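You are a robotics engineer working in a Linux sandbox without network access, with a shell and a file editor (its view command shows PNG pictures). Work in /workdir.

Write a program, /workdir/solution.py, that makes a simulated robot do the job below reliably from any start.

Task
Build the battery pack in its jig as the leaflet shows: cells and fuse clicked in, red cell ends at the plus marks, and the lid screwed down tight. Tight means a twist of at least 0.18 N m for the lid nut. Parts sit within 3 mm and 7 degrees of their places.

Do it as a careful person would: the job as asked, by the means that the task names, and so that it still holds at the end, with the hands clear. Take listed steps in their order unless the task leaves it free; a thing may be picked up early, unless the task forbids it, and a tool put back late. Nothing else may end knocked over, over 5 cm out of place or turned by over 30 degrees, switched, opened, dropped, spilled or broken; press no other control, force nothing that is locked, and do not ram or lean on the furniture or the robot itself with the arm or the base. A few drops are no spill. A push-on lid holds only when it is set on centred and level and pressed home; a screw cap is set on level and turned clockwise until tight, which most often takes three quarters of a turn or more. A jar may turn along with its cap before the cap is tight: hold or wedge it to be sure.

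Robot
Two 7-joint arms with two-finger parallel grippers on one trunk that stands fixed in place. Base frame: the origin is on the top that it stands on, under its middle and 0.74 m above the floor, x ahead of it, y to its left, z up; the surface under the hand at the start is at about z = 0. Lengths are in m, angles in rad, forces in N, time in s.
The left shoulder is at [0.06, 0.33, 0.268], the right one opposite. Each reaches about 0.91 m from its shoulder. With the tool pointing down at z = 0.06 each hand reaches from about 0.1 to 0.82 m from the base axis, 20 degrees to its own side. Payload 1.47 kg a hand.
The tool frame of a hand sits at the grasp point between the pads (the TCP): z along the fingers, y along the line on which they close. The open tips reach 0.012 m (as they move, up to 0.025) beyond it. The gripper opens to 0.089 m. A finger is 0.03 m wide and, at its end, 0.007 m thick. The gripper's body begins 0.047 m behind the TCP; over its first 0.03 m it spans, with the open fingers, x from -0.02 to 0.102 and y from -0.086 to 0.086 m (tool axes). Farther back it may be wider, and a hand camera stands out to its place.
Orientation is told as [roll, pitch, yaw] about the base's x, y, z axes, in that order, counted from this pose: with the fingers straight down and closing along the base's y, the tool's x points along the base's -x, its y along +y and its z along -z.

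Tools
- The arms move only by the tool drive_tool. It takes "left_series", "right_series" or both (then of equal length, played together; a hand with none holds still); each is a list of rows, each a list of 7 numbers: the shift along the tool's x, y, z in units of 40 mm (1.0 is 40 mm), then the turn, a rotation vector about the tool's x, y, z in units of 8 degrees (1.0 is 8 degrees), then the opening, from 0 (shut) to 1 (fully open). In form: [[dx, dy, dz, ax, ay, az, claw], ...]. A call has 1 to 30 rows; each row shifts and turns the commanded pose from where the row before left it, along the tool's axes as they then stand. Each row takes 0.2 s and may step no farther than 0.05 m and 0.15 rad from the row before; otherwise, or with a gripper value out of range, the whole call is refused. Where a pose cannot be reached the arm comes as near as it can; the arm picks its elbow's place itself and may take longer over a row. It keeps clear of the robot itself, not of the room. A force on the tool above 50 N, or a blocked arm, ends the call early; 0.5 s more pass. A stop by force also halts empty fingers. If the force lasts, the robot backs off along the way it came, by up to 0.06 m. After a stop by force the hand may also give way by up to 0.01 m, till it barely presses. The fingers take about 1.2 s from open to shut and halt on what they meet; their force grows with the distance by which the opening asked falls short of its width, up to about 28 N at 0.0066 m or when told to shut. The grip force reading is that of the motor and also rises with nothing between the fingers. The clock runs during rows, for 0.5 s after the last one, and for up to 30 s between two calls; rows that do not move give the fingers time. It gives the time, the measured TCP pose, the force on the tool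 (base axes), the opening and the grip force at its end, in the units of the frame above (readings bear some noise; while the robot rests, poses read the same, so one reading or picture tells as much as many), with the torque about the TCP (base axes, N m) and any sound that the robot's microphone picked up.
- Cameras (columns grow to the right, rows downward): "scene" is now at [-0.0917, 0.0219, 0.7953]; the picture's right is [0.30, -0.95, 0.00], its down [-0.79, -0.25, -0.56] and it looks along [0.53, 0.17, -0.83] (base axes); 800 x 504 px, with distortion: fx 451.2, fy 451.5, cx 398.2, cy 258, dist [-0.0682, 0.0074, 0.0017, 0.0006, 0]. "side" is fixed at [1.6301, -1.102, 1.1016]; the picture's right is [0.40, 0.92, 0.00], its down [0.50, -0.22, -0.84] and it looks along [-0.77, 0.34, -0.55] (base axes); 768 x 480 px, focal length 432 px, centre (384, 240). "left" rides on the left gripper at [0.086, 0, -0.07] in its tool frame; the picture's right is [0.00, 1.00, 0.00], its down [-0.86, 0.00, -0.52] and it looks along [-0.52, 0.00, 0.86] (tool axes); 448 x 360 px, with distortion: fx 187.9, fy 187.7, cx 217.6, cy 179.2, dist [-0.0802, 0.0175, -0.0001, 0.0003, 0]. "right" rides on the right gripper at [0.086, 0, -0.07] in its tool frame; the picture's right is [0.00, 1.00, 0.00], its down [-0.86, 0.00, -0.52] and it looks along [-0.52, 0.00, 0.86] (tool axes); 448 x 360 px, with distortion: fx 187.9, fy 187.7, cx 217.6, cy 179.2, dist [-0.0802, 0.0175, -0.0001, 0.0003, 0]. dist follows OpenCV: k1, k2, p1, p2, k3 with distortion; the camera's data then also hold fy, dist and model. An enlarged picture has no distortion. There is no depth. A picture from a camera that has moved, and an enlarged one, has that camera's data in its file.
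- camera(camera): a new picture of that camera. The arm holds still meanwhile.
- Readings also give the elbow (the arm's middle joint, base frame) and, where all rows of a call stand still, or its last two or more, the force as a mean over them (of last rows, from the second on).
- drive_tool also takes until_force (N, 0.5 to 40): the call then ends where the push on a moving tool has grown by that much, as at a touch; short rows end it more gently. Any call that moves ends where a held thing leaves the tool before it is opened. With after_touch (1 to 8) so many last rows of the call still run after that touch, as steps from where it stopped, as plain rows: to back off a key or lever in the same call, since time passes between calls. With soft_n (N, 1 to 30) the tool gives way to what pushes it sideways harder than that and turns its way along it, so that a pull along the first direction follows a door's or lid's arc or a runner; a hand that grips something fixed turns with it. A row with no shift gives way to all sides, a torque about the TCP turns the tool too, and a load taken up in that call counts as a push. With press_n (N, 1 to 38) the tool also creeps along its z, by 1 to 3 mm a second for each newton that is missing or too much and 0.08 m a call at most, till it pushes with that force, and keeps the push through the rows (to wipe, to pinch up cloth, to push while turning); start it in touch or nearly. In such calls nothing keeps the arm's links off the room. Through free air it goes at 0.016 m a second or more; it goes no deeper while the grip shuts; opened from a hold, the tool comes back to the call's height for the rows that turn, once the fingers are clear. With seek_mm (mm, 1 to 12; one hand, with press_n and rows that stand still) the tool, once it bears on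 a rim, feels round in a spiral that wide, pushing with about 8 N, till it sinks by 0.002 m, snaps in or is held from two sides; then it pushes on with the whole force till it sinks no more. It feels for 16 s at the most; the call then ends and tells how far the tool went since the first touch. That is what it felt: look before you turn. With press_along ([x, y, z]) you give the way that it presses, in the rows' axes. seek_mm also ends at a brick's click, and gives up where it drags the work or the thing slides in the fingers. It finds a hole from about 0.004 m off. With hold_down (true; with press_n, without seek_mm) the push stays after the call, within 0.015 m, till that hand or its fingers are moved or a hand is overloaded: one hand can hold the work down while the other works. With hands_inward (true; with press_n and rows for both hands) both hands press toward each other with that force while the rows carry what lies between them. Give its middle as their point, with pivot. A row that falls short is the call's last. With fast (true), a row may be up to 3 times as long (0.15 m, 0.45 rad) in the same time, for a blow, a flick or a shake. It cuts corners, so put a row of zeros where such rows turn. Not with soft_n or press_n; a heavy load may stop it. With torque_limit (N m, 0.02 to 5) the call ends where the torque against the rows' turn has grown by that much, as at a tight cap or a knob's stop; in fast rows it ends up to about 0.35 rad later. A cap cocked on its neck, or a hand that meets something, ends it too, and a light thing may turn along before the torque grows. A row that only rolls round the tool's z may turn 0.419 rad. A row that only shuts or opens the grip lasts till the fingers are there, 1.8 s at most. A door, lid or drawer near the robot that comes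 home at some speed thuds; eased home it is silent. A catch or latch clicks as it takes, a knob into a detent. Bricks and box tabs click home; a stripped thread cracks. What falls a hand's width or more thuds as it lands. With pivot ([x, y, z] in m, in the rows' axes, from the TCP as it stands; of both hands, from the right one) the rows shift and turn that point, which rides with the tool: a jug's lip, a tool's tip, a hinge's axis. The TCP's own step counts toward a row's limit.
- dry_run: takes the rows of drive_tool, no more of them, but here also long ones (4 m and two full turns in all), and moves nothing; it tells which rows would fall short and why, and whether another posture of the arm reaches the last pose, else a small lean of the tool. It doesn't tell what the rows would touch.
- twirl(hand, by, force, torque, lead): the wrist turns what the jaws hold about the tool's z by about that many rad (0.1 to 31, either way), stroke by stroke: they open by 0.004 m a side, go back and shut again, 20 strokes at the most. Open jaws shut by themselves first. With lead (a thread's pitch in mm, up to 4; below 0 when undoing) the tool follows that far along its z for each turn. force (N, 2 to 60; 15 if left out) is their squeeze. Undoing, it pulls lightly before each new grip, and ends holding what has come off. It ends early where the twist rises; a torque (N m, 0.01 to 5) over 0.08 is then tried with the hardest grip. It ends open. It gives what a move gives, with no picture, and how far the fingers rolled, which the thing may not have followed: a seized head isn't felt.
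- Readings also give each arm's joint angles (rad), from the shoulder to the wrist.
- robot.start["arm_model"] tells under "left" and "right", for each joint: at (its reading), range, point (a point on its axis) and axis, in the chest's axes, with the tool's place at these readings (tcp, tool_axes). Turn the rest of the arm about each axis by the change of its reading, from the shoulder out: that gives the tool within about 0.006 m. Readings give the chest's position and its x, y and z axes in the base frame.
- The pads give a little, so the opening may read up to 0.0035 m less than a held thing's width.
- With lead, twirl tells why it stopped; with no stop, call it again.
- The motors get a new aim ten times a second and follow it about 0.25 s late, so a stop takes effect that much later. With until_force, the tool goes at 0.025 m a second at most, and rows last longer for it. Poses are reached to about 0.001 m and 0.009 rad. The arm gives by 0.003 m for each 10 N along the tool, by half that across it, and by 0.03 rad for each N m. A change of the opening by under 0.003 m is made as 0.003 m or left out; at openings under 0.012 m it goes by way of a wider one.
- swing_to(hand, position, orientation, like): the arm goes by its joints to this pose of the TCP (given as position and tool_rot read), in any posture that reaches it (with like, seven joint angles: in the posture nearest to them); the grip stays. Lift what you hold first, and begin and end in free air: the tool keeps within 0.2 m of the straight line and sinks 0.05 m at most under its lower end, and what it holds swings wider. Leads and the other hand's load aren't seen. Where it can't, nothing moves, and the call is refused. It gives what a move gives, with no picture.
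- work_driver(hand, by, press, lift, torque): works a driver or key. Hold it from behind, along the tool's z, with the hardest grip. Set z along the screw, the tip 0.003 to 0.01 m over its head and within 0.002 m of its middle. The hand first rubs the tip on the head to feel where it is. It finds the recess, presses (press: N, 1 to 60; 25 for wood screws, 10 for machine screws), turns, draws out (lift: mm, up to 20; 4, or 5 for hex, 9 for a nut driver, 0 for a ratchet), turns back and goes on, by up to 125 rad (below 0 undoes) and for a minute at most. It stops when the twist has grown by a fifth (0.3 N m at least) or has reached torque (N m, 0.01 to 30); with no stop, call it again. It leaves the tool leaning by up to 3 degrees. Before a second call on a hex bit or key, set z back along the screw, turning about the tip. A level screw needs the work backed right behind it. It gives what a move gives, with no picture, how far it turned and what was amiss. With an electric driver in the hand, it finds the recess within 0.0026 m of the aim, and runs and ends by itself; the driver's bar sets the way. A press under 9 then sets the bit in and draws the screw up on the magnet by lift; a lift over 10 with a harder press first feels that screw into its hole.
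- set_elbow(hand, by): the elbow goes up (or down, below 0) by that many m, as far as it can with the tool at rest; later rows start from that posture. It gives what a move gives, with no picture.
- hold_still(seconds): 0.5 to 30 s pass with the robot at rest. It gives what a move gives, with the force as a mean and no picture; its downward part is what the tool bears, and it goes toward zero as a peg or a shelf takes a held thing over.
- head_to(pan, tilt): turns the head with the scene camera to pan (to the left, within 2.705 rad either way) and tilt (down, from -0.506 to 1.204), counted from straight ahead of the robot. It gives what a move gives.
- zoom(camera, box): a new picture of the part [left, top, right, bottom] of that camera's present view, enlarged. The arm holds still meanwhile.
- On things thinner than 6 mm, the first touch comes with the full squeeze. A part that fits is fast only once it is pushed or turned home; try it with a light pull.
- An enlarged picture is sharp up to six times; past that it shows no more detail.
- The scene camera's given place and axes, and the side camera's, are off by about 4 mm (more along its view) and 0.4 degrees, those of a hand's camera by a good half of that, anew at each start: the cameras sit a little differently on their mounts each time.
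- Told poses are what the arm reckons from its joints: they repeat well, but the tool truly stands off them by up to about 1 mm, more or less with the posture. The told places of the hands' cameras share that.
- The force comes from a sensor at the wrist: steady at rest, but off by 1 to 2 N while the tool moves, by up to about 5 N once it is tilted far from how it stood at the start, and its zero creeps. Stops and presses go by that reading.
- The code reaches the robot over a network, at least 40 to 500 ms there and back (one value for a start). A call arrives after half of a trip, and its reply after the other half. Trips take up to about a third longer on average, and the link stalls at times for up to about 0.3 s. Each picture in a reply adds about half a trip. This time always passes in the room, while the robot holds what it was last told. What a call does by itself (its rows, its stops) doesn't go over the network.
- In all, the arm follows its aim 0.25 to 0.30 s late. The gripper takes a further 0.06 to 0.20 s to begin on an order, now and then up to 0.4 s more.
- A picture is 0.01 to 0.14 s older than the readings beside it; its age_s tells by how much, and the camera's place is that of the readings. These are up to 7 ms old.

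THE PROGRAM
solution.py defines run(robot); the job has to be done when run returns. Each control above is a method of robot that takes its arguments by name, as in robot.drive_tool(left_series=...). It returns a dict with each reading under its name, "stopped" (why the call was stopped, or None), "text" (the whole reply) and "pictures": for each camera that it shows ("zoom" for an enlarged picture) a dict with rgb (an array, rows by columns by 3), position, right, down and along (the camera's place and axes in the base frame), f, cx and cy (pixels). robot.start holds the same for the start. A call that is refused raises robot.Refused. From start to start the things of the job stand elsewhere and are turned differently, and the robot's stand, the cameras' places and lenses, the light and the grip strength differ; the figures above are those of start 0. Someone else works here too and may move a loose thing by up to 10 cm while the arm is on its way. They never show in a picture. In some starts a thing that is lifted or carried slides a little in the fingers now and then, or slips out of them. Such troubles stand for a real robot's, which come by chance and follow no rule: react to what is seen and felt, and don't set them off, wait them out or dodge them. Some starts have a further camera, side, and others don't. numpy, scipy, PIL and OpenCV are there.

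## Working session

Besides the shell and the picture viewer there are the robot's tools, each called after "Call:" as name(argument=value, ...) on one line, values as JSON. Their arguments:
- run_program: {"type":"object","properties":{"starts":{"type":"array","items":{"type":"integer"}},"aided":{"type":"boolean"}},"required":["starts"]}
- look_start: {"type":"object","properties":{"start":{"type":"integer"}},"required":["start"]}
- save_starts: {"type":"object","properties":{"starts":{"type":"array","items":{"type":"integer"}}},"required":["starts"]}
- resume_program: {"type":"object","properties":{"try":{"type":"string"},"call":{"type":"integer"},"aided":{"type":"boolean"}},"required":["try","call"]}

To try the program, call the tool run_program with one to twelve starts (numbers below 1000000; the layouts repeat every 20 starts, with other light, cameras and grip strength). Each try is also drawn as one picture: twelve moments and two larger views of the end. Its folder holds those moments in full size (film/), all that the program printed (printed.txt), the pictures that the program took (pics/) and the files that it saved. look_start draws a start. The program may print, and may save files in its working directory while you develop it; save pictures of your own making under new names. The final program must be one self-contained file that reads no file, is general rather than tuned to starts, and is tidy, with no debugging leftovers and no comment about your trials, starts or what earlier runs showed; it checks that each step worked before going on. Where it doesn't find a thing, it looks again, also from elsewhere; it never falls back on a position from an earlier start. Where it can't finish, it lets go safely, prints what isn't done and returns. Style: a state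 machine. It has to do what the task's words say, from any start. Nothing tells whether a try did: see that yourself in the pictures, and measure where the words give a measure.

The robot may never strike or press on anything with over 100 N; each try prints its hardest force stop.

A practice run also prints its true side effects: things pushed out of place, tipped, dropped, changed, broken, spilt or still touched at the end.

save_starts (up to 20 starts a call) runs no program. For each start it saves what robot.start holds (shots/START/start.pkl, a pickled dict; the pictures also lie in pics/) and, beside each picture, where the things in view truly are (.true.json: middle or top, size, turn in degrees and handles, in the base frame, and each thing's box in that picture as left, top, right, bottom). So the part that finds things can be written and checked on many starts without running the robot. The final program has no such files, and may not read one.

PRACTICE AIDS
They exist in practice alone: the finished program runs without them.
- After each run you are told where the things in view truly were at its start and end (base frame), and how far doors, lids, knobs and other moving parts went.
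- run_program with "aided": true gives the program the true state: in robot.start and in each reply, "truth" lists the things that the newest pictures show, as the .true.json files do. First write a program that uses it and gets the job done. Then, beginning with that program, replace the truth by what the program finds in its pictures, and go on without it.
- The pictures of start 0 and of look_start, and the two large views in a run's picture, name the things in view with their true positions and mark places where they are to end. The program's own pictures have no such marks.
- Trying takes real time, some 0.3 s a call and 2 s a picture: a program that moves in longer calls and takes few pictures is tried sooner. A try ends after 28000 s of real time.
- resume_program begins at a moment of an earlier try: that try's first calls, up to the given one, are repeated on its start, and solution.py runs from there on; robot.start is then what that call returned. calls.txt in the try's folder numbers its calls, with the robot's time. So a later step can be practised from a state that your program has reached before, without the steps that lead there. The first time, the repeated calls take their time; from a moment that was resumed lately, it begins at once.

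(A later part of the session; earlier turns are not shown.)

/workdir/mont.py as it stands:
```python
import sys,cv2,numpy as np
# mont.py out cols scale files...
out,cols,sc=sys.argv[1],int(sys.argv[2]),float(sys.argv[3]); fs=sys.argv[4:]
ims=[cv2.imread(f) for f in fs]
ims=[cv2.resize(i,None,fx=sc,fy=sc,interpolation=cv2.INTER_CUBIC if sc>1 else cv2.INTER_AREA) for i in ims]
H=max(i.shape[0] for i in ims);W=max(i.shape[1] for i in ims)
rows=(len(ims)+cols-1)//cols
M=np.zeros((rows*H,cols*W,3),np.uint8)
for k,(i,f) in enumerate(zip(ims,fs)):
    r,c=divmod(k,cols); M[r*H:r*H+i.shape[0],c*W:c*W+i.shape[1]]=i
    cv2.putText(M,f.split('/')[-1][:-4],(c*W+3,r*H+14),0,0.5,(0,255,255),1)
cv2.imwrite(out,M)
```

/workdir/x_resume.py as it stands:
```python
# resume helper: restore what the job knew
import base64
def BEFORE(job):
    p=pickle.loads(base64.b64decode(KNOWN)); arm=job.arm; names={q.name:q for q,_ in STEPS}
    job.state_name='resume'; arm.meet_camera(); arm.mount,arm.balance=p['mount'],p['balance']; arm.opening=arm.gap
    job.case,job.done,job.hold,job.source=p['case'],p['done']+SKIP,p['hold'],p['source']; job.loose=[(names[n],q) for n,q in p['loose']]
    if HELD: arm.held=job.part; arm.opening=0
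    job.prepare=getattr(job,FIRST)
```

```bash
cd /workdir && cat src/e_job.py; cat x_seek.py tmp/o.py
```

```text
# ------------------------------------------------------------------ the job

PATIENCE = 7             # setbacks that one step may meet
NUT_TORQUE = 0.3         # N m
# Rows of places to look from: the fingertips' y and z, and the hand's yaw and tilt.
LOOKOUTS = [(155, 210, -PI / 2, -0.3), (190, 170, -PI / 2, -0.2), (110, 310, -PI / 2, -0.4),
            (130, 330, -PI / 2, 0.1)]
# Where to try when a part meets a rim, along its own x and y.
FEELERS = {CELL: [(0, 0), (0, 0), (1, 0), (-1, 0), (2, 0), (-2, 0)]}
ROUND_FEELERS = [(0, 0), (0, 0), (0.8, 0), (-0.8, 0), (0, 0.7), (0, -0.7), (1.6, 0), (-1.6, 0)]


def around(pose, radius):
    return pose[:3, 3] + radius * np.r_[np.eye(3), -np.eye(3)]


class Job:
    """A state machine: each state is a method that acts, checks and returns the next state."""

    def __init__(self, robot):
        self.robot, self.arm = robot, Arm(robot)
        self.done = 0            # how many of the steps are done
        self.setbacks = 0        # how many the present step has met
        self.case = None         # the case's pose
        self.loose = []          # (part, pose) of those that lie about
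        self.source = None       # where the present part lies or lay
        self.hold = None         # its pose in the tool's frame
        self.home = None         # the tool's pose when that part is in its seat
        self.tries = 0           # how often it has met a rim since it was picked up

    def run(self):
        state = self.prepare
        while state:
            try:
                state = state()
            except (Setback, self.robot.Refused) as setback:
                print(f'step {self.done + 1}: {setback}')
                self.setbacks += 1
                state = self.recover if self.setbacks <= PATIENCE else self.give_up

    # What is known.

    @property
    def part(self):
        return STEPS[self.done][0]

    @property
    def seat(self):
        return self.case @ STEPS[self.done][1]

    def pack(self):
        return [(part.shape, self.case @ seat) for part, seat in STEPS[:self.done]]

    def scenery(self):
        return [(CASE, self.case), (NESTS, self.case)] + self.pack() + [(part.shape, pose) for part, pose in self.loose]

    def over(self, tool):
        """The pose over this one at which the hand and its load clear everything."""
        top = max(moved(pose, shape.corners)[:, 2].max() for shape, pose in self.scenery())
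        points = hand_points(self.arm.opening)
        if self.arm.held:
            points = np.r_[points, moved(self.hold, self.arm.held.underside)]
        return raised(tool, top + 9 - moved(tool, points)[:, 2].min())

    def rise(self):
        clear = self.over(self.arm.pose)
        if clear[2, 3] > self.arm.pose[2, 3] + 3:
            self.arm.go(clear, 12)

    def check_case(self, views, others):
        """Measure the case afresh: the jig is loose, and the arm errs differently in each place."""
        case, share = fit(CASE, self.case, views, self.pack() + others, (2, 2, 2, 1e-4, 1e-4, 0.004), (4, 2, 1, 0.5))
        note(f'  case {(twist_of(inverse(self.case) @ case) * (1, 1, 1, 1e3, 1e3, 1e3)).round(1)[[0, 1, 2, 5]]} share {share:.2f}')
        if share < 0.25:
            raise Setback('the case is not where it was')
        self.case = case

    def plan_grip(self):
        """The best tool pose for taking the part that also suits its seat."""
        part, options = self.part, []
        for twin, yaw, tilt, rank in itertools.product(
                range(part.twins), (PI, 0), (0, 0.17, -0.17, 0.33, -0.33, -0.5, -0.65), range(len(part.offsets))):
            grip = hand_at((part.offsets[rank], 0, part.grip + 13 * abs(np.sin(tilt))), yaw, tilt)
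            source = self.source @ spun(2 * PI * twin / part.twins)
            take, put = source @ grip, self.seat @ grip
            radius = np.linalg.norm(source[:2, 3] - SHOULDER)
            lean = take[:2, 2] @ (np.cos(bearing(take)), np.sin(bearing(take)))
            wanted = np.interp(radius, (120, 180, 220, 640, 735, 850), (-0.33, -0.2, 0, 0, 0.22, 0.65))
            cost = (wrist_roll(take) ** 2 + wrist_roll(put) ** 2) / 8 + 8 * abs(lean - wanted) + abs(tilt) + rank
            options.append((cost, len(options), source, grip))
        scenery = self.scenery()
        floor = min(self.case[2, 3], moved(self.source, part.underside)[:, 2].min())
        for _, _, source, grip in sorted(options)[:60]:
            take, put = source @ grip, self.seat @ grip
            if intrusion(scenery, moved(put, hand_points(part.width + 2))) > 0.5:
                continue
            for opening in (part.opening, part.width + 3.5):
                points = moved(take, hand_points(opening))
                if points[:, 2].min() > floor - 0.5 and intrusion(scenery, points) < 0:
                    if self.arm.reaches(self.over(take), take, self.over(put), put):
                        self.source, self.arm.opening = source, opening
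                        return grip
                    break
        raise Setback(f'there is no room to take the {part.name}')

    # The states.

    def prepare(self):
        self.arm.swing(hand_at((400, -300, 395), PI), 'right')
        return self.survey

    def survey(self):
        """Find the case and every part that is still to go in."""
        arm, views = self.arm, []
        y, z, yaw, tilt = LOOKOUTS[max(0, self.setbacks - 1) % len(LOOKOUTS)]
        arm.opening = FULL_GAP
        for x in (700, 590, 480, 370, 260, 170):
            lookout = hand_at((x, y, z), yaw, tilt)
            if not views:
                arm.swing(lookout)
                arm.grip(FULL_GAP)
                if arm.mount is None:
                    arm.meet_camera()
            else:
                arm.go(lookout)
            views.append(arm.look(moved(arm.pose, [(0, 75, 0), (0, -75, 0), (100, 0, 15), (-25, 0, 5)])))
        if self.case is None:
            arm.calibrate(views)
        pack = Shape(CASE.solids + [solid.placed(seat) for part, seat in STEPS[:self.done]
                                    for solid in part.shape.solids], 3)
        cases = spot(pack, RED if self.done < len(BAYS) else BLUE, views, [], TABLE)
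        if cases:
            self.case = frame(cases[0][:3, 3], heading(cases[0]) * UP)
        elif self.case is None:
            raise Setback('the case is not in sight')
        else:
            self.check_case(views, [])
        self.loose = []
        wanted = [part for part, _ in STEPS[self.done:]]
        for part in (CELL, BOARD, NUT, LID, MODULE, FUSE):
            if part in wanted:
                self.loose += [(part, pose) for pose in self.search(part, views, wanted.count(part))]
        return self.approach

    def search(self, part, views, count):
        poses = spot(part.shape, part.colour, views, self.scenery(), AROUND_CASE.placed(self.case), count)
        if part is CELL:
            poses = [frame(pose[:3, 3], heading(pose) * UP) @ frame(turn=(0, -np.arcsin(pose[2, 0]), 0))
                     for pose in poses]
        return poses

    def approach(self):
        """Go to the part that lies nearest to the next seat and look at it from two sides."""
        arm, part = self.arm, self.part
        known = [k for k, (kind, _) in enumerate(self.loose) if kind is part]
        if not known:
            raise Setback(f'no {part.name} is in sight')
        expected = self.source = self.loose.pop(min(known, key=lambda k: distance(self.loose[k][1], self.seat)))[1]
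        grip = self.plan_grip()
        hover = self.over(self.source @ grip)
        toward = np.sign(hover[:3, 1] @ (self.case[:3, 3] + (0, 80, 0) - hover[:3, 3]))
        views = []
        for station in (hover @ frame((0, 55 * toward, 0)), hover):
            arm.go(self.over(station), leeway=60)
            views.append(arm.look(around(expected, part.size + 25)))
        found = self.search(part, views, 1)
        if not found:
            raise Setback(f'the {part.name} is not where it was')
        self.source = found[0]
        if distance(self.source, expected) > 12:
            self.loose.append((part, self.source))
            return self.approach
        return self.pick

    def pick(self):
        arm, part = self.arm, self.part
        grip = self.plan_grip()
        take = self.source @ grip
        arm.go(self.over(take))
        arm.feel(raised(take, 18), 5, 6)
        if not arm.stopped:
            arm.settle(raised(take, 18), 10)
            arm.feel(take, 3, 5)
        if arm.pose[2, 3] > take[2, 3] + 3.5:
            raise Setback(f'the fingers met something over the {part.name}')
        arm.grip(0)
        if abs(arm.gap - part.width) > 2.5:
            raise Setback(f'the fingers did not close on the {part.name}')
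        x, _, z = (inverse(arm.pose) @ self.source)[:3, 3]
        self.hold = frame((x, 0, z), inverse(grip)[:3, :3])
        note(f'  picked {(inverse(take) @ arm.pose)[:3, 3].round(1)} gap {arm.gap:.1f} q {np.round(arm.joints, 1)}')
        arm.held, self.tries = part, 0
        arm.go(raised(arm.pose, 14), 4)
        self.rise()
        return self.carry

    def carry(self):
        home = self.seat @ inverse(self.hold)
        self.arm.go(self.over(home), 28)
        self.arm.feel(raised(home, self.part.lead_in + 5), 5, 7)
        return self.align

    def align(self):
        """Measure the held part and the case in one picture, and bring the part over its seat."""
        arm, part = self.arm, self.part
        held = arm.pose @ self.hold
        view = arm.look(np.r_[around(self.seat, 60), moved(held, part.shape.corners)])
        pose, share = fit(part.shape, held, [view], self.scenery(), (1.5, 0.2, 0.5, 0.003, 0.008, 0.003), (3, 1.5, 0.7, 0.5))
        note(f'  held {(twist_of(inverse(held) @ pose) * (1, 1, 1, 1e3, 1e3, 1e3)).round(1)[[0, 1, 2, 4, 5]]} share {share:.2f}')
        if share < 0.4:
            pose, share = fit(part.shape, held, [view], self.scenery(), (6, 0.3, 4, 0.003, 0.15, 0.003), (8, 5, 3, 1.5, 0.7, 0.5))
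            note(f'  slid {(twist_of(inverse(held) @ pose) * (1, 1, 1, 1e3, 1e3, 1e3)).round(1)[[0, 1, 2, 4, 5]]} share {share:.2f}')
        if part is not FUSE:
            if share < 0.4:
                raise Setback(f'the {part.name} sits badly in the fingers')
            self.hold = inverse(arm.pose) @ pose
        self.check_case([view], [(part.shape, arm.pose @ self.hold)])
        x, y = FEELERS.get(part, ROUND_FEELERS)[self.tries]
        self.home = self.seat @ frame((x, y, 0)) @ inverse(self.hold)
        arm.settle(raised(self.home, part.lead_in + 2.5), part.size if part is not LID else 180)
        return self.insert

    def insert(self):
        """Lower the part into its seat and press it home."""
        arm, part = self.arm, self.part
        idle, log = arm.push, []
        aim = (self.home @ TIPS)[:3, 3]
        arm.feel(frame(arm.pose[:3, 3] - (arm.pose[2, 3] - self.home[2, 3] - max(part.passed, 9 * part.clicks)) * UP,
                       arm.pose[:3, :3]), 1.2, 4.5)
        for _ in range(30):
            off, push = (arm.pose @ TIPS)[:3, 3] - aim, arm.push - idle
            log.append(f'{off[2]:.1f}:{push:.0f}')
            if off[2] > part.passed and push > part.drag:
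                break
            if arm.snapped or (push > 3 and not part.clicks and off[2] <= part.passed):
                note('  in', ' '.join(log), off[:2].round(1), arm.snapped)
                arm.go(raised(arm.pose, 0.3 * max(0, push - 2)))
                return self.release
            if push > 42 or off[2] < -4:
                break
            arm.go(shifted(arm.pose, -1.8 * UP - 0.4 * off * (1, 1, 0) * (push < 2)), 1)
        note('  blocked', ' '.join(log), off[:2].round(1))
        arm.go(raised(arm.pose, 0.3 * max(0, push) + part.lead_in + 4 - off[2]), 2.5)
        self.tries += 1
        if self.tries == len(FEELERS.get(part, ROUND_FEELERS)):
            raise Setback(f'the {part.name} does not go in')
        return self.align

    def release(self):
        arm = self.arm
        arm.let_go()
        arm.go(raised(arm.pose, 28), 5)
        return self.tighten if self.part is NUT else self.verify

    def standing(self, height):
        """How far over its seat the part stands, if it shows at about that height."""
        part, seat = self.part, self.seat
        view = self.arm.look(around(seat, 60))
        self.check_case([view], [(part.shape, raised(seat, height))])
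        pose, share = fit(part.shape, raised(self.seat, height), [view], self.scenery(),
                          (1, 1, 2, 0.01, 0.01, 0.02), (3, 1.5, 0.7, 0.5))
        off = (inverse(self.seat) @ pose)[:3, 3]
        note(f'  stands {off.round(1)} share {share:.2f}')
        if share < 0.3 or np.linalg.norm(off[:2]) > 2.5:
            raise Setback(f'the {part.name} is not in its seat')
        return off[2]

    def tighten(self):
        """Turn the nut down with the hand upright over it."""
        arm = self.arm
        self.standing(4)
        grip = self.seat @ hand_at((0, 0, NUT.grip + 4), PI)
        arm.opening = NUT.opening
        arm.go(raised(grip, 26))
        arm.settle(raised(grip, 14), 0)
        arm.feel(grip, 3, 5)
        for _ in range(4):
            reply = self.robot.twirl(hand='left', by=31.0, force=20, torque=NUT_TORQUE, lead=1.0)
            arm.read(reply)
            note('  twirl', reply['text'].split('rolled')[-1].replace('\n', ' ')[:90], (arm.pose - grip)[:3, 3].round(1))
            if arm.stopped:
                break
        tight = 'torque asked' in arm.stopped
        arm.go(raised(arm.pose, 25), 6)
        arm.go(raised(arm.pose, 75))
        arm.swing(raised(grip, 100))
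        arm.go(raised(grip, 26))
        if not tight:
            raise Setback('the nut did not get tight')
        return self.verify

    def verify(self):
        if self.standing(0) > 3:
            raise Setback(f'the {self.part.name} is not down in its seat')
        note(f'step {self.done + 1} {self.part.name} done')
        self.done, self.setbacks = self.done + 1, 0
        self.rise()
        return self.approach if self.done < len(STEPS) else self.finish

    def withdraw(self):
        """Put down what the hand holds where it was taken, and lift the hand clear."""
        arm = self.arm
        if arm.held:
            self.rise()
            back = self.source @ inverse(self.hold)
            arm.go(self.over(back), 28)
            arm.feel(raised(back, 12), 5, 5)
            if not arm.stopped:
                arm.settle(raised(back, 12), 10)
                arm.feel(raised(back, -1), 1.5, 4)
        if arm.gap < 35:
            arm.let_go()
        if arm.pose[2, 3] < 140:
            arm.go(raised(arm.pose, 25), 6)
            arm.go(raised(arm.pose, 165 - arm.pose[2, 3]))

    def recover(self):
        self.withdraw()
        return self.survey

    def finish(self):
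        self.withdraw()
        print('The pack is built.')

    def give_up(self):
        try:
            self.withdraw()
        except (Setback, self.robot.Refused) as setback:
            print(setback)
        print('Not done:', ', '.join(part.name for part, _ in STEPS[self.done:]))


def run(robot):
    Job(robot).run()
_read=Arm.read
def _r(self,reply):
    _read(self,reply); self.f=np.array(reply['left_force']); self.t=np.array(reply['left_torque']); self.reply=reply
Arm.read=_r
def insert(self):
    arm,part=self.arm,self.part; aim=(self.home@TIPS)[:3,3]; rest=lambda:((arm.pose@TIPS)[:3,3]-aim).round(1)
    print(part.name)
    for k,(dx,dy) in enumerate(OFFS[part.name]):
        if k:
            arm.go(raised(arm.pose,5+part.lead_in+2.5-rest()[2]),2)
            held=arm.pose@self.hold; view=arm.look(np.r_[around(self.seat,60),moved(held,part.shape.corners)])
            pose,share=fit(part.shape,held,[view],self.scenery(),(3,.3,.5,.003,.15,.003),(5,3,1.5,.7,.5))
            print('     in hand',(twist_of(inverse(held)@pose)*(1,1,1,1e3,1e3,1e3)).round(1)[[0,1,2,4]],round(share,2))
        start=shifted(self.home,(dx,dy,part.lead_in+2.5)); arm.go(start,3); arm.settle(start,part.size); f0=arm.f
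        arm.feel(raised(start,-part.lead_in-7),1.2,3.5); a=rest(); t0=_clock[0]
        arm.drive(arm.rows([arm.pose]*2),press_n=28 if part.clicks else 6,seek_mm=4,press_along=(-arm.pose[2,:3]).tolist())
        print((dx,dy),a,'->',rest(),(arm.f-f0).round(1),round(_clock[0]-t0,1),arm.stopped[29:110],arm.snapped)
    return self.release
Job.insert=insert
OFFS={'protection board':[(0,0),(2,0),(0,-2),(-2,1),(0,0)],'fuse':[(1.5,1.0)],'output module':[(0,0),(2,0),(0,-2),(-2,1),(0,0)],'lid':[(0,0),(2,0),(0,-2),(-2,1),(0,0)]}
```

Call:
resume_program(try="022_start6", call=322)

```text
start 6: the program ran to its end; ended at 768 s after 238 calls; force stops 0; side effects: none; picture: runs/025_start6/film.png
truly, at the start (base frame, m): protection board middle [0.232, 0.105, 0.023], turned 180.0 degrees; output module middle [0.213, 0.185, 0.019], turned -180.0 degrees; battery case lid middle [0.487, 0.3, 0.031], turned -180.0 degrees; pack cell middle [0.747, 0.334, 0.017], turned -90.0 degrees; pack cell middle [0.747, 0.297, 0.017], turned 90.0 degrees; pack cell middle [0.747, 0.26, 0.017], turned 90.0 degrees; pack cell middle [0.747, 0.223, 0.017], turned -90.0 degrees; pack cell middle [0.747, 0.186, 0.017], turned 90.0 degrees; pack cell middle [0.747, 0.149, 0.017], turned -90.0 degrees; pack cell middle [0.747, 0.112, 0.017], turned -90.0 degrees; pack cell middle [0.747, 0.075, 0.017], turned 90.0 degrees; lid nut middle [0.242, 0.33, 0.016], turned -180.0 degrees; lid nut middle [0.18, 0.33, 0.016], turned -180.0 degrees; lid nut middle [0.242, 0.265, 0.016], turned -180.0 degrees; lid nut middle [0.18, 0.265, 0.016], turned -180.0 degrees; battery pack leaflet middle [0.445, -0.105, 0.133], turned -173.0 degrees
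truly, at the end (base frame, m): protection board middle [0.348, 0.15, 0.024], turned -180.0 degrees; output module middle [0.301, 0.15, 0.023], turned 180.0 degrees; battery case lid middle [0.475, 0.149, 0.05], turned -180.0 degrees; pack cell middle [0.383, 0.15, 0.024], turned 180.0 degrees; pack cell middle [0.416, 0.15, 0.023], turned -180.0 degrees; pack cell middle [0.449, 0.15, 0.023], turned -180.0 degrees; pack cell middle [0.515, 0.15, 0.023], turned 180.0 degrees; pack cell middle [0.581, 0.15, 0.023], turned -180.0 degrees; pack cell middle [0.614, 0.15, 0.023], turned -180.0 degrees; pack cell middle [0.548, 0.15, 0.023], turned 180.0 degrees; pack cell middle [0.482, 0.15, 0.024], turned 180.0 degrees; pack fuse middle [0.319, 0.171, 0.024], turned 180.0 degrees; lid nut middle [0.242, 0.33, 0.016], turned 180.0 degrees; lid nut middle [0.18, 0.33, 0.016], turned 180.0 degrees; lid nut middle [0.242, 0.265, 0.016], turned 180.0 degrees; lid nut middle [0.18, 0.265, 0.016], turned 180.0 degrees
mmanded pose is now th False
     in hand [-0.5  0.2  0.3 27.8] 0.77
(0, -2) [ 0.3 -1.1  5.9] -> [-1.6  1.6 -1.1] [ 1.4 -0.1  0.9] 5.7  it sank and bears again, or is held from two sides; the commanded pose is now th False
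     in hand [-0.5  0.2  0.3 23.6] 0.78
(-2, 1) [-1.6  0.9 -1. ] -> [-0.9  0.8 -1.7] [-4.7  7.   6.9] 17.2  False
     in hand [-0.9  0.   0.2 13.6] 0.77
(0, 0) [0.1 0.1 5.8] -> [-1.3  0.8 -1.7] [0.3 0.4 1.3] 3.3  it sank and bears again, or is held from two sides; the commanded pose is now th False
fuse
(1.5, 1.0) [1.4 0.5 8.1] -> [-0.2  1.1 -0.2] [-0.3 -0.2  0.9] 7.6  it sank and bears again, or is held from two sides; the commanded pose is now th True
output module
(0, 0) [-0.9  0.1  4.6] -> [-1.4 -1.1 -0.1] [ 0.  -0.3  0.5] 6.9  it sank and bears again, or is held from two sides; the commanded pose is now th False
     in hand [-1.9  0.2 -1.6 98.2] 0.9
(2, 0) [ 2.5 -0.1  5.8] -> [-2.  -0.7 -0.2] [ 0.2 -0.7  1.1] 6.9  it sank and bears again, or is held from two sides; the commanded pose is now th False
     in hand [-1.9  0.1 -1.7 96. ] 0.9
(0, -2) [ 0.1 -2.5  5.6] -> [-1.9 -0.6 -0.2] [-0.2 -0.3  1.1] 4.6  it sank and bears again, or is held from two sides; the commanded pose is now th False
     in hand [-1.9  0.2 -1.6 95.8] 0.9
(-2, 1) [-2.   0.1  5.8] -> [-2.  -0.8 -0.5] [0.5 0.  0.7] 6.5  it sank and bears again, or is held from two sides; the commanded pose is now th False
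     in hand [-1.9  0.2 -1.6 96.9] 0.9
(0, 0) [ 0.5 -0.5  5.6] -> [-2.2 -0.9 -0.5] [ 0.2 -0.7  1.2] 4.8  it sank and bears again, or is held from two sides; the commanded pose is now th False
lid
(0, 0) [-0.3  1.1  0.6] -> [ 0.4  0.1 -0.8] [ 0.9 -1.5  5.4] 17.2  False
     in hand [-0.6  0.  -0.2 42.6] 0.73
(2, 0) [2.3 0.2 8.9] -> [ 0.2  0.1 -0.8] [0.4 0.6 0.8] 4.4  it sank and bears again, or is held from two sides; the commanded pose is now th False
     in hand [ 0.4  0.1  0.2 -1.5] 0.8
(0, -2) [-0.2 -1.9  8.1] -> [ 0.2 -0.8 -1. ] [-0.4  0.8  2.2] 3.6  it sank and bears again, or is held from two sides; the commanded pose is now th False
     in hand [ 0.3  0.   0.2 -2.3] 0.77
(-2, 1) [-2.2  0.5  8.2] -> [ 0.8  0.7 -1.2] [0.2 0.2 1.9] 6.3  it sank and bears again, or is held from two sides; the commanded pose is now th False
     in hand [ 0.2 -0.1 -0.1 -3.4] 0.73
(0, 0) [-0.2 -0.3 -0.9] -> [-1.4 -0.6 -1.2] [ 0.2 -0.4  1.1] 6.3  it sank and bears again, or is held from two sides; the commanded pose is now th False
dev stop
clock 768.2 calls 238 pictures 29
```

```bash
cd /workdir && cat runs/025_start6/printed.txt | cut -c1-170 | head -20; cat runs/025_start6/log.txt | cut -c1-150 | tail -40; ls runs/025_start6/out | head -80
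```

```text
protection board
(0, 0) [ 0.1 -0.1 -0.5] -> [-1.5  0.4 -0.9] [-0.8 -6.7  6.8] 17.2  False
     in hand [-0.5  0.2  0.4 30.7] 0.78
(2, 0) [ 1.9 -0.1  6.2] -> [-1.6  1.5 -1.1] [-0.2  0.3  1.5] 8.1  it sank and bears again, or is held from two sides; the commanded pose is now th False
     in hand [-0.5  0.2  0.3 27.8] 0.77
(0, -2) [ 0.3 -1.1  5.9] -> [-1.6  1.6 -1.1] [ 1.4 -0.1  0.9] 5.7  it sank and bears again, or is held from two sides; the commanded pose is now th False
     in hand [-0.5  0.2  0.3 23.6] 0.78
(-2, 1) [-1.6  0.9 -1. ] -> [-0.9  0.8 -1.7] [-4.7  7.   6.9] 17.2  False
     in hand [-0.9  0.   0.2 13.6] 0.77
(0, 0) [0.1 0.1 5.8] -> [-1.3  0.8 -1.7] [0.3 0.4 1.3] 3.3  it sank and bears again, or is held from two sides; the commanded pose is now th False
fuse
(1.5, 1.0) [1.4 0.5 8.1] -> [-0.2  1.1 -0.2] [-0.3 -0.2  0.9] 7.6  it sank and bears again, or is held from two sides; the commanded pose is now th True
output module
(0, 0) [-0.9  0.1  4.6] -> [-1.4 -1.1 -0.1] [ 0.  -0.3  0.5] 6.9  it sank and bears again, or is held from two sides; the commanded pose is now th False
     in hand [-1.9  0.2 -1.6 98.2] 0.9
(2, 0) [ 2.5 -0.1  5.8] -> [-2.  -0.7 -0.2] [ 0.2 -0.7  1.1] 6.9  it sank and bears again, or is held from two sides; the commanded pose is now th False
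     in hand [-1.9  0.1 -1.7 96. ] 0.9
(0, -2) [ 0.1 -2.5  5.6] -> [-1.9 -0.6 -0.2] [-0.2 -0.3  1.1] 4.6  it sank and bears again, or is held from two sides; the commanded pose is now th False
     in hand [-1.9  0.2 -1.6 95.8] 0.9
(-2, 1) [-2.   0.1  5.8] -> [-2.  -0.8 -0.5] [0.5 0.  0.7] 6.5  it sank and bears again, or is held from two sides; the commanded pose is now th False
  case [-0.2 -0.2 -0.5 -2.2] share 0.58
  stands [0.9 0.2 2.6] share 0.70
step 8 cell done
[approach step 9 t=398 call 3]
  spot 5 score 0.74 share 0.63 at [231.5 105.   15.1] [-0. -0. -0.]
  picked [-0.5 -0.2 -0.5] gap 22.0 q [-0.1 -0.5  1.2  2.9  0.8  0.6  0.4]
  held [-0.3 -0.2 -0.3  1.2 -5.5] share 0.74
  case [-0.2 -0.6  0.2  0.8] share 0.66
  case [-1.3  0.5 -0.1  1.5] share 0.65
  stands [ 0.4 -0.4 -0.5] share 0.71
step 9 protection board done
[approach step 10 t=518 call 65]
  spot 4 score 0.86 share 0.92 at [167.4 105.6  10.6] [ 0. -0. -0.]
  picked [-0.8 -0.   0.8] gap 5.2 q [ 1.9 -0.6 -0.9  3.  -1.   0.7  1.9]
  held [ 0.1 -0.  -0.5 -0.2 -0.2] share 0.71
  case [0.9 0.9 0.6 0.4] share 0.71
  case [-0.3  0.8 -0.1 -1.2] share 0.72
  stands [ 0.5 -0.3  0.7] share 0.77
step 10 fuse done
[approach step 11 t=561 call 99]
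  spot 2 score 0.79 share 0.61 at [217.6 186.3   9.7] [ 0. -0.  1.]
  picked [-0.7 -0.9 -0.1] gap 18.0 q [ 1.5 -0.9 -1.1  3.  -1.   0.9  1.4]
  held [-1.9 -0.4 -1.  -7.2 -2.7] share 0.68
  case [ 0.2 -0.2 -0.4  0. ] share 0.89
  case [-0.4 -0.9  0.2  1.9] share 0.71
  stands [-0.1  0.6  0.3] share 0.55
step 11 output module done
[approach step 12 t=659 call 171]
  spot 2 score 0.90 share 0.74 at [487.6 300.1  16.9] [  0.  -0. 180.]
  picked [ 0.4 -0.6  0.2] gap 14.0 q [ 1.9 -0.7 -1.8  2.3 -0.9  0.9  0.7]
  held [-1.2 -0.   0.3  8.7 -1.9] share 0.74
  case [-0.1  0.6  0.2 -2.6] share 0.57
  case [-0.4  0.4 -0.  -0.8] share 0.63
  stands [-1.4 -0.9 -1.8] share 0.95
step 12 lid done
[approach step 13 t=768 call 238]
000_s8_verify.jpg
000_s8_verify.pkl
001_s9_approach.jpg
001_s9_approach.pkl
002_s9_approach.jpg
002_s9_approach.pkl
003_s9_align.jpg
003_s9_align.pkl
004_s9_align.jpg
004_s9_align.pkl
005_s9_align.jpg
005_s9_align.pkl
006_s9_align.jpg
006_s9_align.pkl
007_s9_align.jpg
007_s9_align.pkl
008_s9_verify.jpg
008_s9_verify.pkl
009_s10_approach.jpg
009_s10_approach.pkl
010_s10_approach.jpg
010_s10_approach.pkl
011_s10_align.jpg
011_s10_align.pkl
012_s10_verify.jpg
012_s10_verify.pkl
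013_s11_approach.jpg
013_s11_approach.pkl
014_s11_approach.jpg
014_s11_approach.pkl
015_s11_align.jpg
015_s11_align.pkl
016_s11_align.jpg
016_s11_align.pkl
017_s11_align.jpg
017_s11_align.pkl
018_s11_align.jpg
018_s11_align.pkl
019_s11_align.jpg
019_s11_align.pkl
020_s11_verify.jpg
020_s11_verify.pkl
021_s12_approach.jpg
021_s12_approach.pkl
022_s12_approach.jpg
022_s12_approach.pkl
023_s12_align.jpg
023_s12_align.pkl
024_s12_align.jpg
024_s12_align.pkl
025_s12_align.jpg
025_s12_align.pkl
026_s12_align.jpg
026_s12_align.pkl
027_s12_align.jpg
027_s12_align.pkl
028_s12_verify.jpg
028_s12_verify.pkl
```

View /workdir/runs/025_start6/film.png

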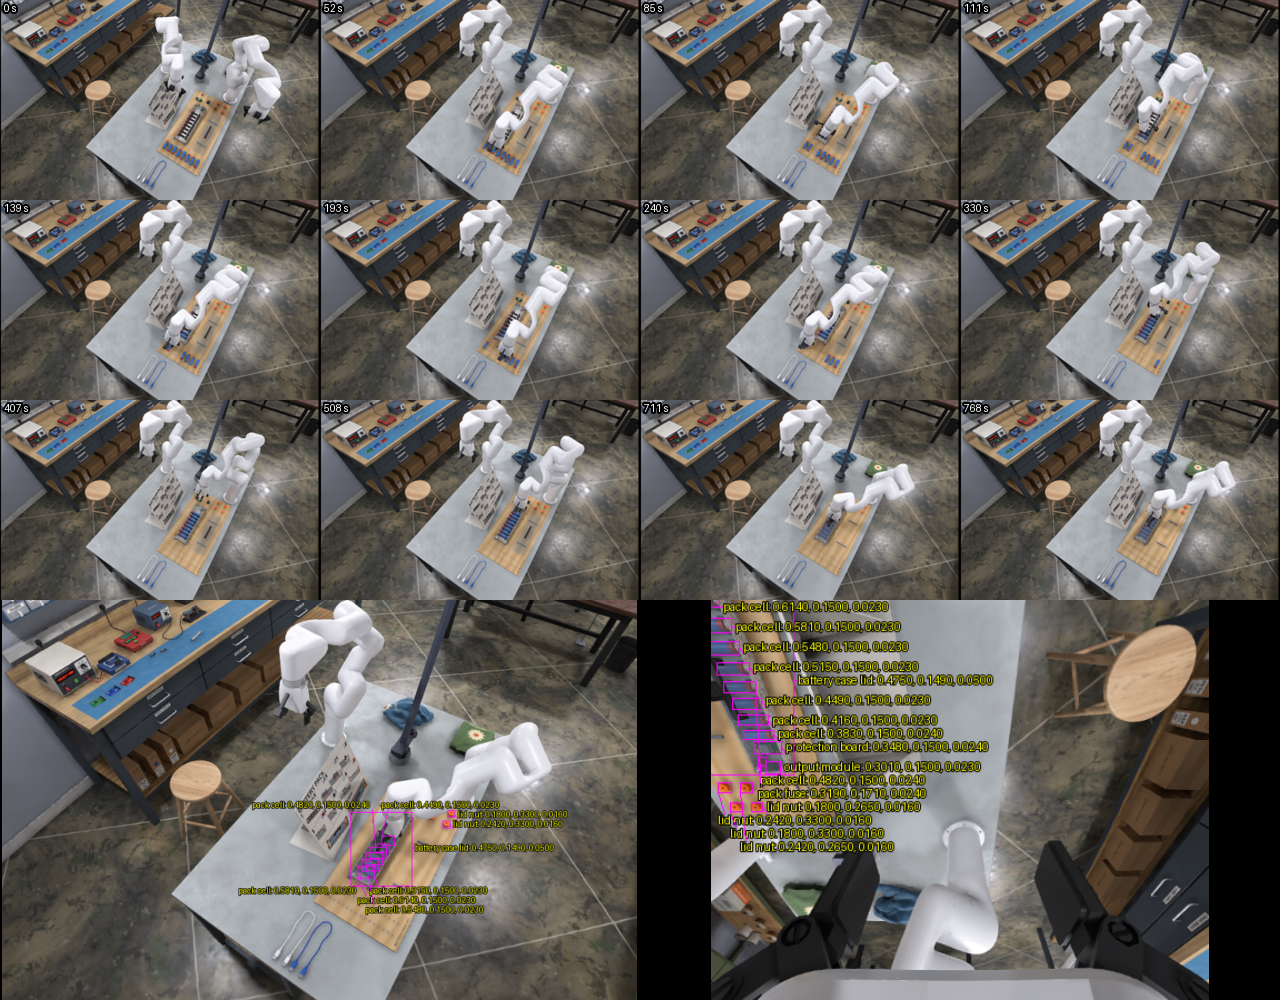

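```bash
cd /workdir && cat runs/024_start6/printed.txt | cut -c1-170 | head -20; cat runs/023*/printed.txt | cut -c1-170 | head; cat lab.py; cat rep.py mkres.py; ls runs/022_start1/out | grep -E 's1[2-6].*jpg' | tr '\n' ' '; python3 mont.py tmp/m.png 4 0.7 $(ls runs/022_start1/out/*s1[3-6]_align.jpg) $(ls runs/022_start6/out/*s1[3-6]_align.jpg | head -2) $(ls runs/022_start2/out/*s1[3-6]_align.jpg | head -2)
```

```text
(0, 0) [0.4 0.2 5.1] -> [-2.8 -0.6  2.8] [0.8 0.7 0.1] 9.3 stopped in row 2 (left hand): it sank and bears again, or is held from two sides; the commanded pose is now the
     in hand [-0.4 -0.  -0.1  7.9] 0.66
(-1.5, 0) [-1.2  0.1  5.1] -> [-2.9  0.2  2.9] [ 0.4 -1.7  0.8] 7.2 stopped in row 2 (left hand): it sank and bears again, or is held from two sides; the commanded pose i
     in hand [-0.4  0.  -0.1 14.1] 0.65
(0, 2) [-0.3  2.   5.2] -> [-3.  -0.3  2.7] [ 0.2 -0.6  0.6] 11.2 stopped in row 2 (left hand): it sank and bears again, or is held from two sides; the commanded pose is 
     in hand [-0.6 -0.  -0.1  9.4] 0.66
(1.5, 0) [ 2.  -0.4  4.7] -> [12.4 -2.9 -1.4] [-0.5  1.6  5. ] 17.3  ["left joints allow a turn about the tool's z of: [4.363, -2.618]", 'the left tool went since the fir
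     in hand [-0.5 -0.   0.2 13.8] 0.62
(-3, -1) [-2.3 -1.2  4.6] -> [-3.   0.9  2.5] [ 0.2 -1.4  0.5] 6.9 stopped in row 2 (left hand): it sank and bears again, or is held from two sides; the commanded pose is
     in hand [-0.8 -0.   0.  24.5] 0.65
clock 784.3 calls 46 pictures 6
   truth [0.484, 0.149, 0.041] -180.0 2 [0.031, 0.051]
 [-0.2 -0.3  9.5] [-0.1  0.   1. ] [ 50. -40.  20.] 18.3  
 [-0.1 -0.4  7.6] [0.  0.  0.9] [40.  0. 10.] 18.3  
 [0.1 0.1 5.9] [-0.2  0.9  2.4] [120. -10.  20.] 18.3  
 [0.2 0.2 5.8] [-1.3  1.4  5.5] [150.  60.  40.] 18.3  
 [0.2 0.1 5.8] [-3.6  2.3 10.4] [210.  80.  20.] 18.3  
 [0.2 0.1 5.7] [-5.6  3.2 15. ] [250. 150.  10.] 18.3  
   truth [0.484, 0.149, 0.03] -179.0 14 [0.013, 0.048]
eased [-0.   0.   5.8] [ 0.7  0.1 -0.8] [ 90. -10.   0.] 18.3  
open [-0.   0.   6.1] [ 0.  -0.3  0.1] [50.  0. 20.] 21.9  
import glob,pickle,os,sys,time
from scipy.optimize import least_squares
for f in sorted(glob.glob('/workdir/src/[a-c]*.py')): exec(compile(open(f).read(),f,'exec'))
note=print
np.set_printoptions(precision=2,suppress=True,linewidth=200)
def tool_of(st):
    return frame(1000*np.array(st['left_position']),Rotation.from_euler('xyz',st['left_tool_rot']).as_matrix()@np.diag([-1.,1,-1]))
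NOM=frame((86,0,-70),(-.4262,-.4262,1.5288))
def lv(f,mount=np.eye(4),balance=None):
    if balance is None: balance=bal(os.path.dirname(f))
    p=pickle.load(open(f,'rb')); st=p['state'] if 'left_position' in p['state'] else p['before']
    if p.get('dist') is not None:
        K=np.array([[p['f'],0,p['cx']],[0,p['fy'],p['cy']],[0,0,1]]); K2=K.copy(); K2[1,1]=p['f']
        p['rgb']=cv2.undistort(p['rgb'],K,p['dist'],None,K2)
    v=View(p,tool_of(st),st['left_width']*1000,NOM@mount,balance); v.told=v.tool@NOM; v.name=f; v.gap=st['left_width']*1000; return v
def bal(d):
    if not os.path.exists(d+'/s1_f.pkl'): return 1.0
    return white_balance(pickle.load(open(d+'/s1_f.pkl','rb'))['rgb'])
def overlay(v,items,scenery=[],sc=2,reach=0.5):
    im=cv2.resize(np.clip(v.rgb,0,255).astype(np.uint8),None,fx=sc,fy=sc,interpolation=cv2.INTER_CUBIC)
    for shape,pose in items:
        o=Outline(shape,pose,v,scenery)
        if len(o.points)<2: continue
        o.search(pose,reach); m,_=o.misses(pose); px=o.drawn(pose)[0]
        for u,mm,t in zip((px+0.5)*sc-0.5,m,o.trust):
            cv2.circle(im,(int(round(u[0]*4)),int(round(u[1]*4))),5,(0,255,0) if abs(mm)<0.2 and t>0.1 else (255,255,0) if abs(mm)<0.35 and t>0.1 else (255,0,255),-1,cv2.LINE_AA,2)
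    cv2.putText(im,v.name[-32:].replace('/out',''),(3,14),0,0.5,(255,255,0),1)
    return im
def sheet(ims,cols,f='/workdir/tmp/m.png'):
    H=max(i.shape[0] for i in ims);W=max(i.shape[1] for i in ims); M=np.zeros((-(-len(ims)//cols)*H,cols*W,3),np.uint8)
    for k,i in enumerate(ims): M[k//cols*H:k//cols*H+i.shape[0],k%cols*W:k%cols*W+i.shape[1]]=i
    cv2.imwrite(f,M[:,:,::-1])
C0=frame((477.3,150.3,8.3))
from scipy.spatial import cKDTree
def handeye(views,poses,case):
    probes=[]
    for v,p in zip(views,poses):
        mid=moved(inverse(p),v.on_level(v.size[None]/2,case[2,3]+15))[0]
        pts=np.array([mid[0],0,15])+np.array([(x,y,0) for x in(-25,25) for y in(-25,25)])
        probes.append((v.told,pts,moved(inverse(v.pose)@p,pts)))
    def res(x):
        m=frame(x[:3],x[3:6]); c=nudged(case,x[6:])
        return np.r_[np.concatenate([(moved(t@m,s)-moved(c,p)).ravel() for t,p,s in probes])/0.6,x[:6]/([2.5]*3+[0.004]*3),x[9:11]/0.001]
    r=least_squares(res,np.zeros(12),x_scale=([1]*3+[.01]*3)*2)
    return frame(r.x[:3],r.x[3:6]),nudged(case,r.x[6:]),np.sqrt(np.mean(r.fun[:-8]**2))*0.6
def points_for(solids,base_solids,spacing):
    rows=[]
    for s,b in zip(solids,base_solids):
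        for e,eb in zip(s.edges,b.edges):
            n=int(np.ceil(np.linalg.norm(eb[1]-eb[0])/spacing))
            rows.append(e[0]+(e[1]-e[0])*((np.arange(n)+.5)/n)[:,None])
    return np.concatenate(rows)
def tune(make,d,free,items,spacing,reaches=(1,0.7,0.5,0.4),prior=1.0):
    """items: list of [views,pose,scenery,doubt]; returns dims"""
    d=dict(d); d0=np.array([d[k] for k in free]); starts=[it[1] for it in items]
    for reach in reaches:
        base=make(d); shape=Shape(base,spacing); tree=cKDTree(shape.points)
        D=np.stack([(points_for(make({**d,k:d[k]+0.01}),base,spacing)-shape.points)/0.01 for k in free],-1)
        blocks=[]
        for it in items:
            os_=[o for o in (Outline(shape,it[1],v,it[2]) for v in it[0]) if len(o.points)>5]
            if not os_: blocks.append((np.zeros(1),np.zeros((1,6)),np.zeros((1,len(free))),np.zeros(1))); continue
            for o in os_: o.search(it[1],reach)
            m,J=map(np.concatenate,zip(*(o.misses(it[1]) for o in os_))); idx=tree.query(np.concatenate([o.points for o in os_]))[1]
            blocks.append((m,J,np.einsum('ni,nik->nk',J[:,:3],D[idx]),np.concatenate([o.trust for o in os_])))
        dx=np.zeros(len(free)); dp=[np.zeros(6) for _ in items]
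        for width in reach*np.array([.8,.5,.35,.3,.3]):
            H=np.eye(len(free))/prior**2; g=H@(np.array([d[k] for k in free])-d0); keep=[]
            for (m,J,K,t),it,s0,q in zip(blocks,items,starts,dp):
                w=t/(1+((m+J@q+K@dx)/width)**2)**2*min(1,200/len(m))/0.1**2; hold=np.diag(1/np.square(it[3]))
                A=np.linalg.inv(J.T@(w[:,None]*J)+hold); B=J.T@(w[:,None]*K); b=J.T@(w*m)+hold@twist_of(inverse(s0)@it[1])
                H+=K.T@(w[:,None]*K)-B.T@A@B; g+=K.T@(w*m)-B.T@A@b; keep.append((A,B,b))
            dx=-np.linalg.solve(H,g); dp=[-A@(b+B@dx) for A,B,b in keep]
        for k,x in zip(free,dx): d[k]+=x
        for it,q in zip(items,dp): it[1]=nudged(it[1],q)
    sd=np.sqrt(np.diag(np.linalg.inv(H)))
    print(' '.join(f'{k}={d[k]:.2f}'+('?' if s>0.15 else '') for k,s in zip(free,sd)),'| med',np.median(np.concatenate([abs(b[0]) for b in blocks])).round(3))
    return d
def calib(run,shape=None):
    shape=shape or CASE
    vs=[lv(f) for f in sorted(glob.glob(run+'/out/k?.pkl'))]
    ps=[fit(shape,C0,[v],[],(5,5,5,.02,.02,.02),(4,3,1.5,.7,.4)) for v in vs]
    m,c,e=handeye(vs,[p for p,s in ps],C0)
    return m,c,e,[round(float(s),2) for p,s in ps]
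K3=np.array([1,1,1,1e3,1e3,1e3])
PARTS={p.name:p for p in (CELL,BOARD,FUSE,MODULE,LID,NUT)}
def lw(f,mount=None):
    p=pickle.load(open(f,'rb')); v=View(p,p['tool'],p['gap'],p['mount'] if mount is None else mount,p['balance']); v.name=f; v.gap=p['gap']; v.p=p; return v
def survey_views(run,first=0):
    vs=[lw(f) for f in sorted(glob.glob(run+'/out/*survey.pkl'))[first:first+6]]
    if first==0:
        ft=[copy.copy(v) for v in vs]
        for v in ft: v.pose,v.hand=v.p['mount'],[]
        f,sh=fit(OPEN_FINGERS,np.eye(4),ft,[],(4,4,4,1e-4,1e-4,1e-4),(6,4,2,1,.5))
        for v in vs: v.pose=v.tool@inverse(f)@v.p['mount']
    return vs
for f in sorted(glob.glob('/workdir/src/[d-e]*.py')): exec(compile(open(f).read(),f,'exec'))
def fake_job(v):
    j=Job.__new__(Job); a=j.arm=Arm.__new__(Arm); p=v.p
    a.pose,a.gap,a.opening,a.held,a.mount,a.balance=v.tool,p['gap'],p['gap'],None,p['mount'],p['balance']; a.reaches=lambda *x:True
    j.case,j.done,j.hold,j.source,j.setbacks,j.tries=p['case'],p['done'],p['hold'],p['source'],0,0; j.loose=[(PARTS[n],q) for n,q in p['loose']]
    return j
# usage: rep.py run_prefix : condensed report of setbacks and outliers
import glob,sys,re
for d in sorted(glob.glob(f'/workdir/runs/{sys.argv[1]}*'),key=lambda s:int(s.split('start')[-1])):
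    try: L=open(d+'/log.txt').read().split('\n')
    except: continue
    print('==',d.split('/')[-1],'dry',sum(l.startswith('  dry') for l in L),open(d+'/printed.txt').read().strip().split('\n')[-1][:80])
    step=''
    for l in L:
        m=re.match(r'\[\w+ step (\d+)',l)
        if m: step=m.group(1)
        sh=re.search(r'share ([\d.]+)',l)
        odd=l.startswith(('  !!','  blocked','  slid',"   ['heard")) or (l.startswith(('  held','  stands')) and float(sh.group(1))<0.5) or (l.startswith('  case') and float(sh.group(1))<0.3)
        if odd: print(' ',step,l.strip()[:150])
# usage: mkres.py pkl FIRST SKIP HELD -> tmp/res.py
import sys,pickle,base64
p=pickle.load(open(sys.argv[1],'rb')); p.pop('rgb')
open('/workdir/tmp/res.py','w').write(f"KNOWN={base64.b64encode(pickle.dumps(p))!r}\nFIRST={sys.argv[2]!r}\nSKIP={sys.argv[3]}\nHELD={sys.argv[4]}\n"+open('/workdir/x_resume.py').read())
050_s12_approach.jpg 051_s12_approach.jpg 052_s12_align.jpg 053_s12_verify.jpg 054_s13_approach.jpg 055_s13_approach.jpg 056_s13_align.jpg 057_s13_tighten.jpg 058_s13_verify.jpg 059_s14_approach.jpg 060_s14_approach.jpg 061_s14_align.jpg 062_s14_tighten.jpg 063_s14_verify.jpg 064_s15_approach.jpg 065_s15_approach.jpg 066_s15_align.jpg 067_s15_tighten.jpg 068_s15_verify.jpg 069_s16_approach.jpg 070_s16_approach.jpg 071_s16_align.jpg 072_s16_tighten.jpg 073_s16_verify.jpg 
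```

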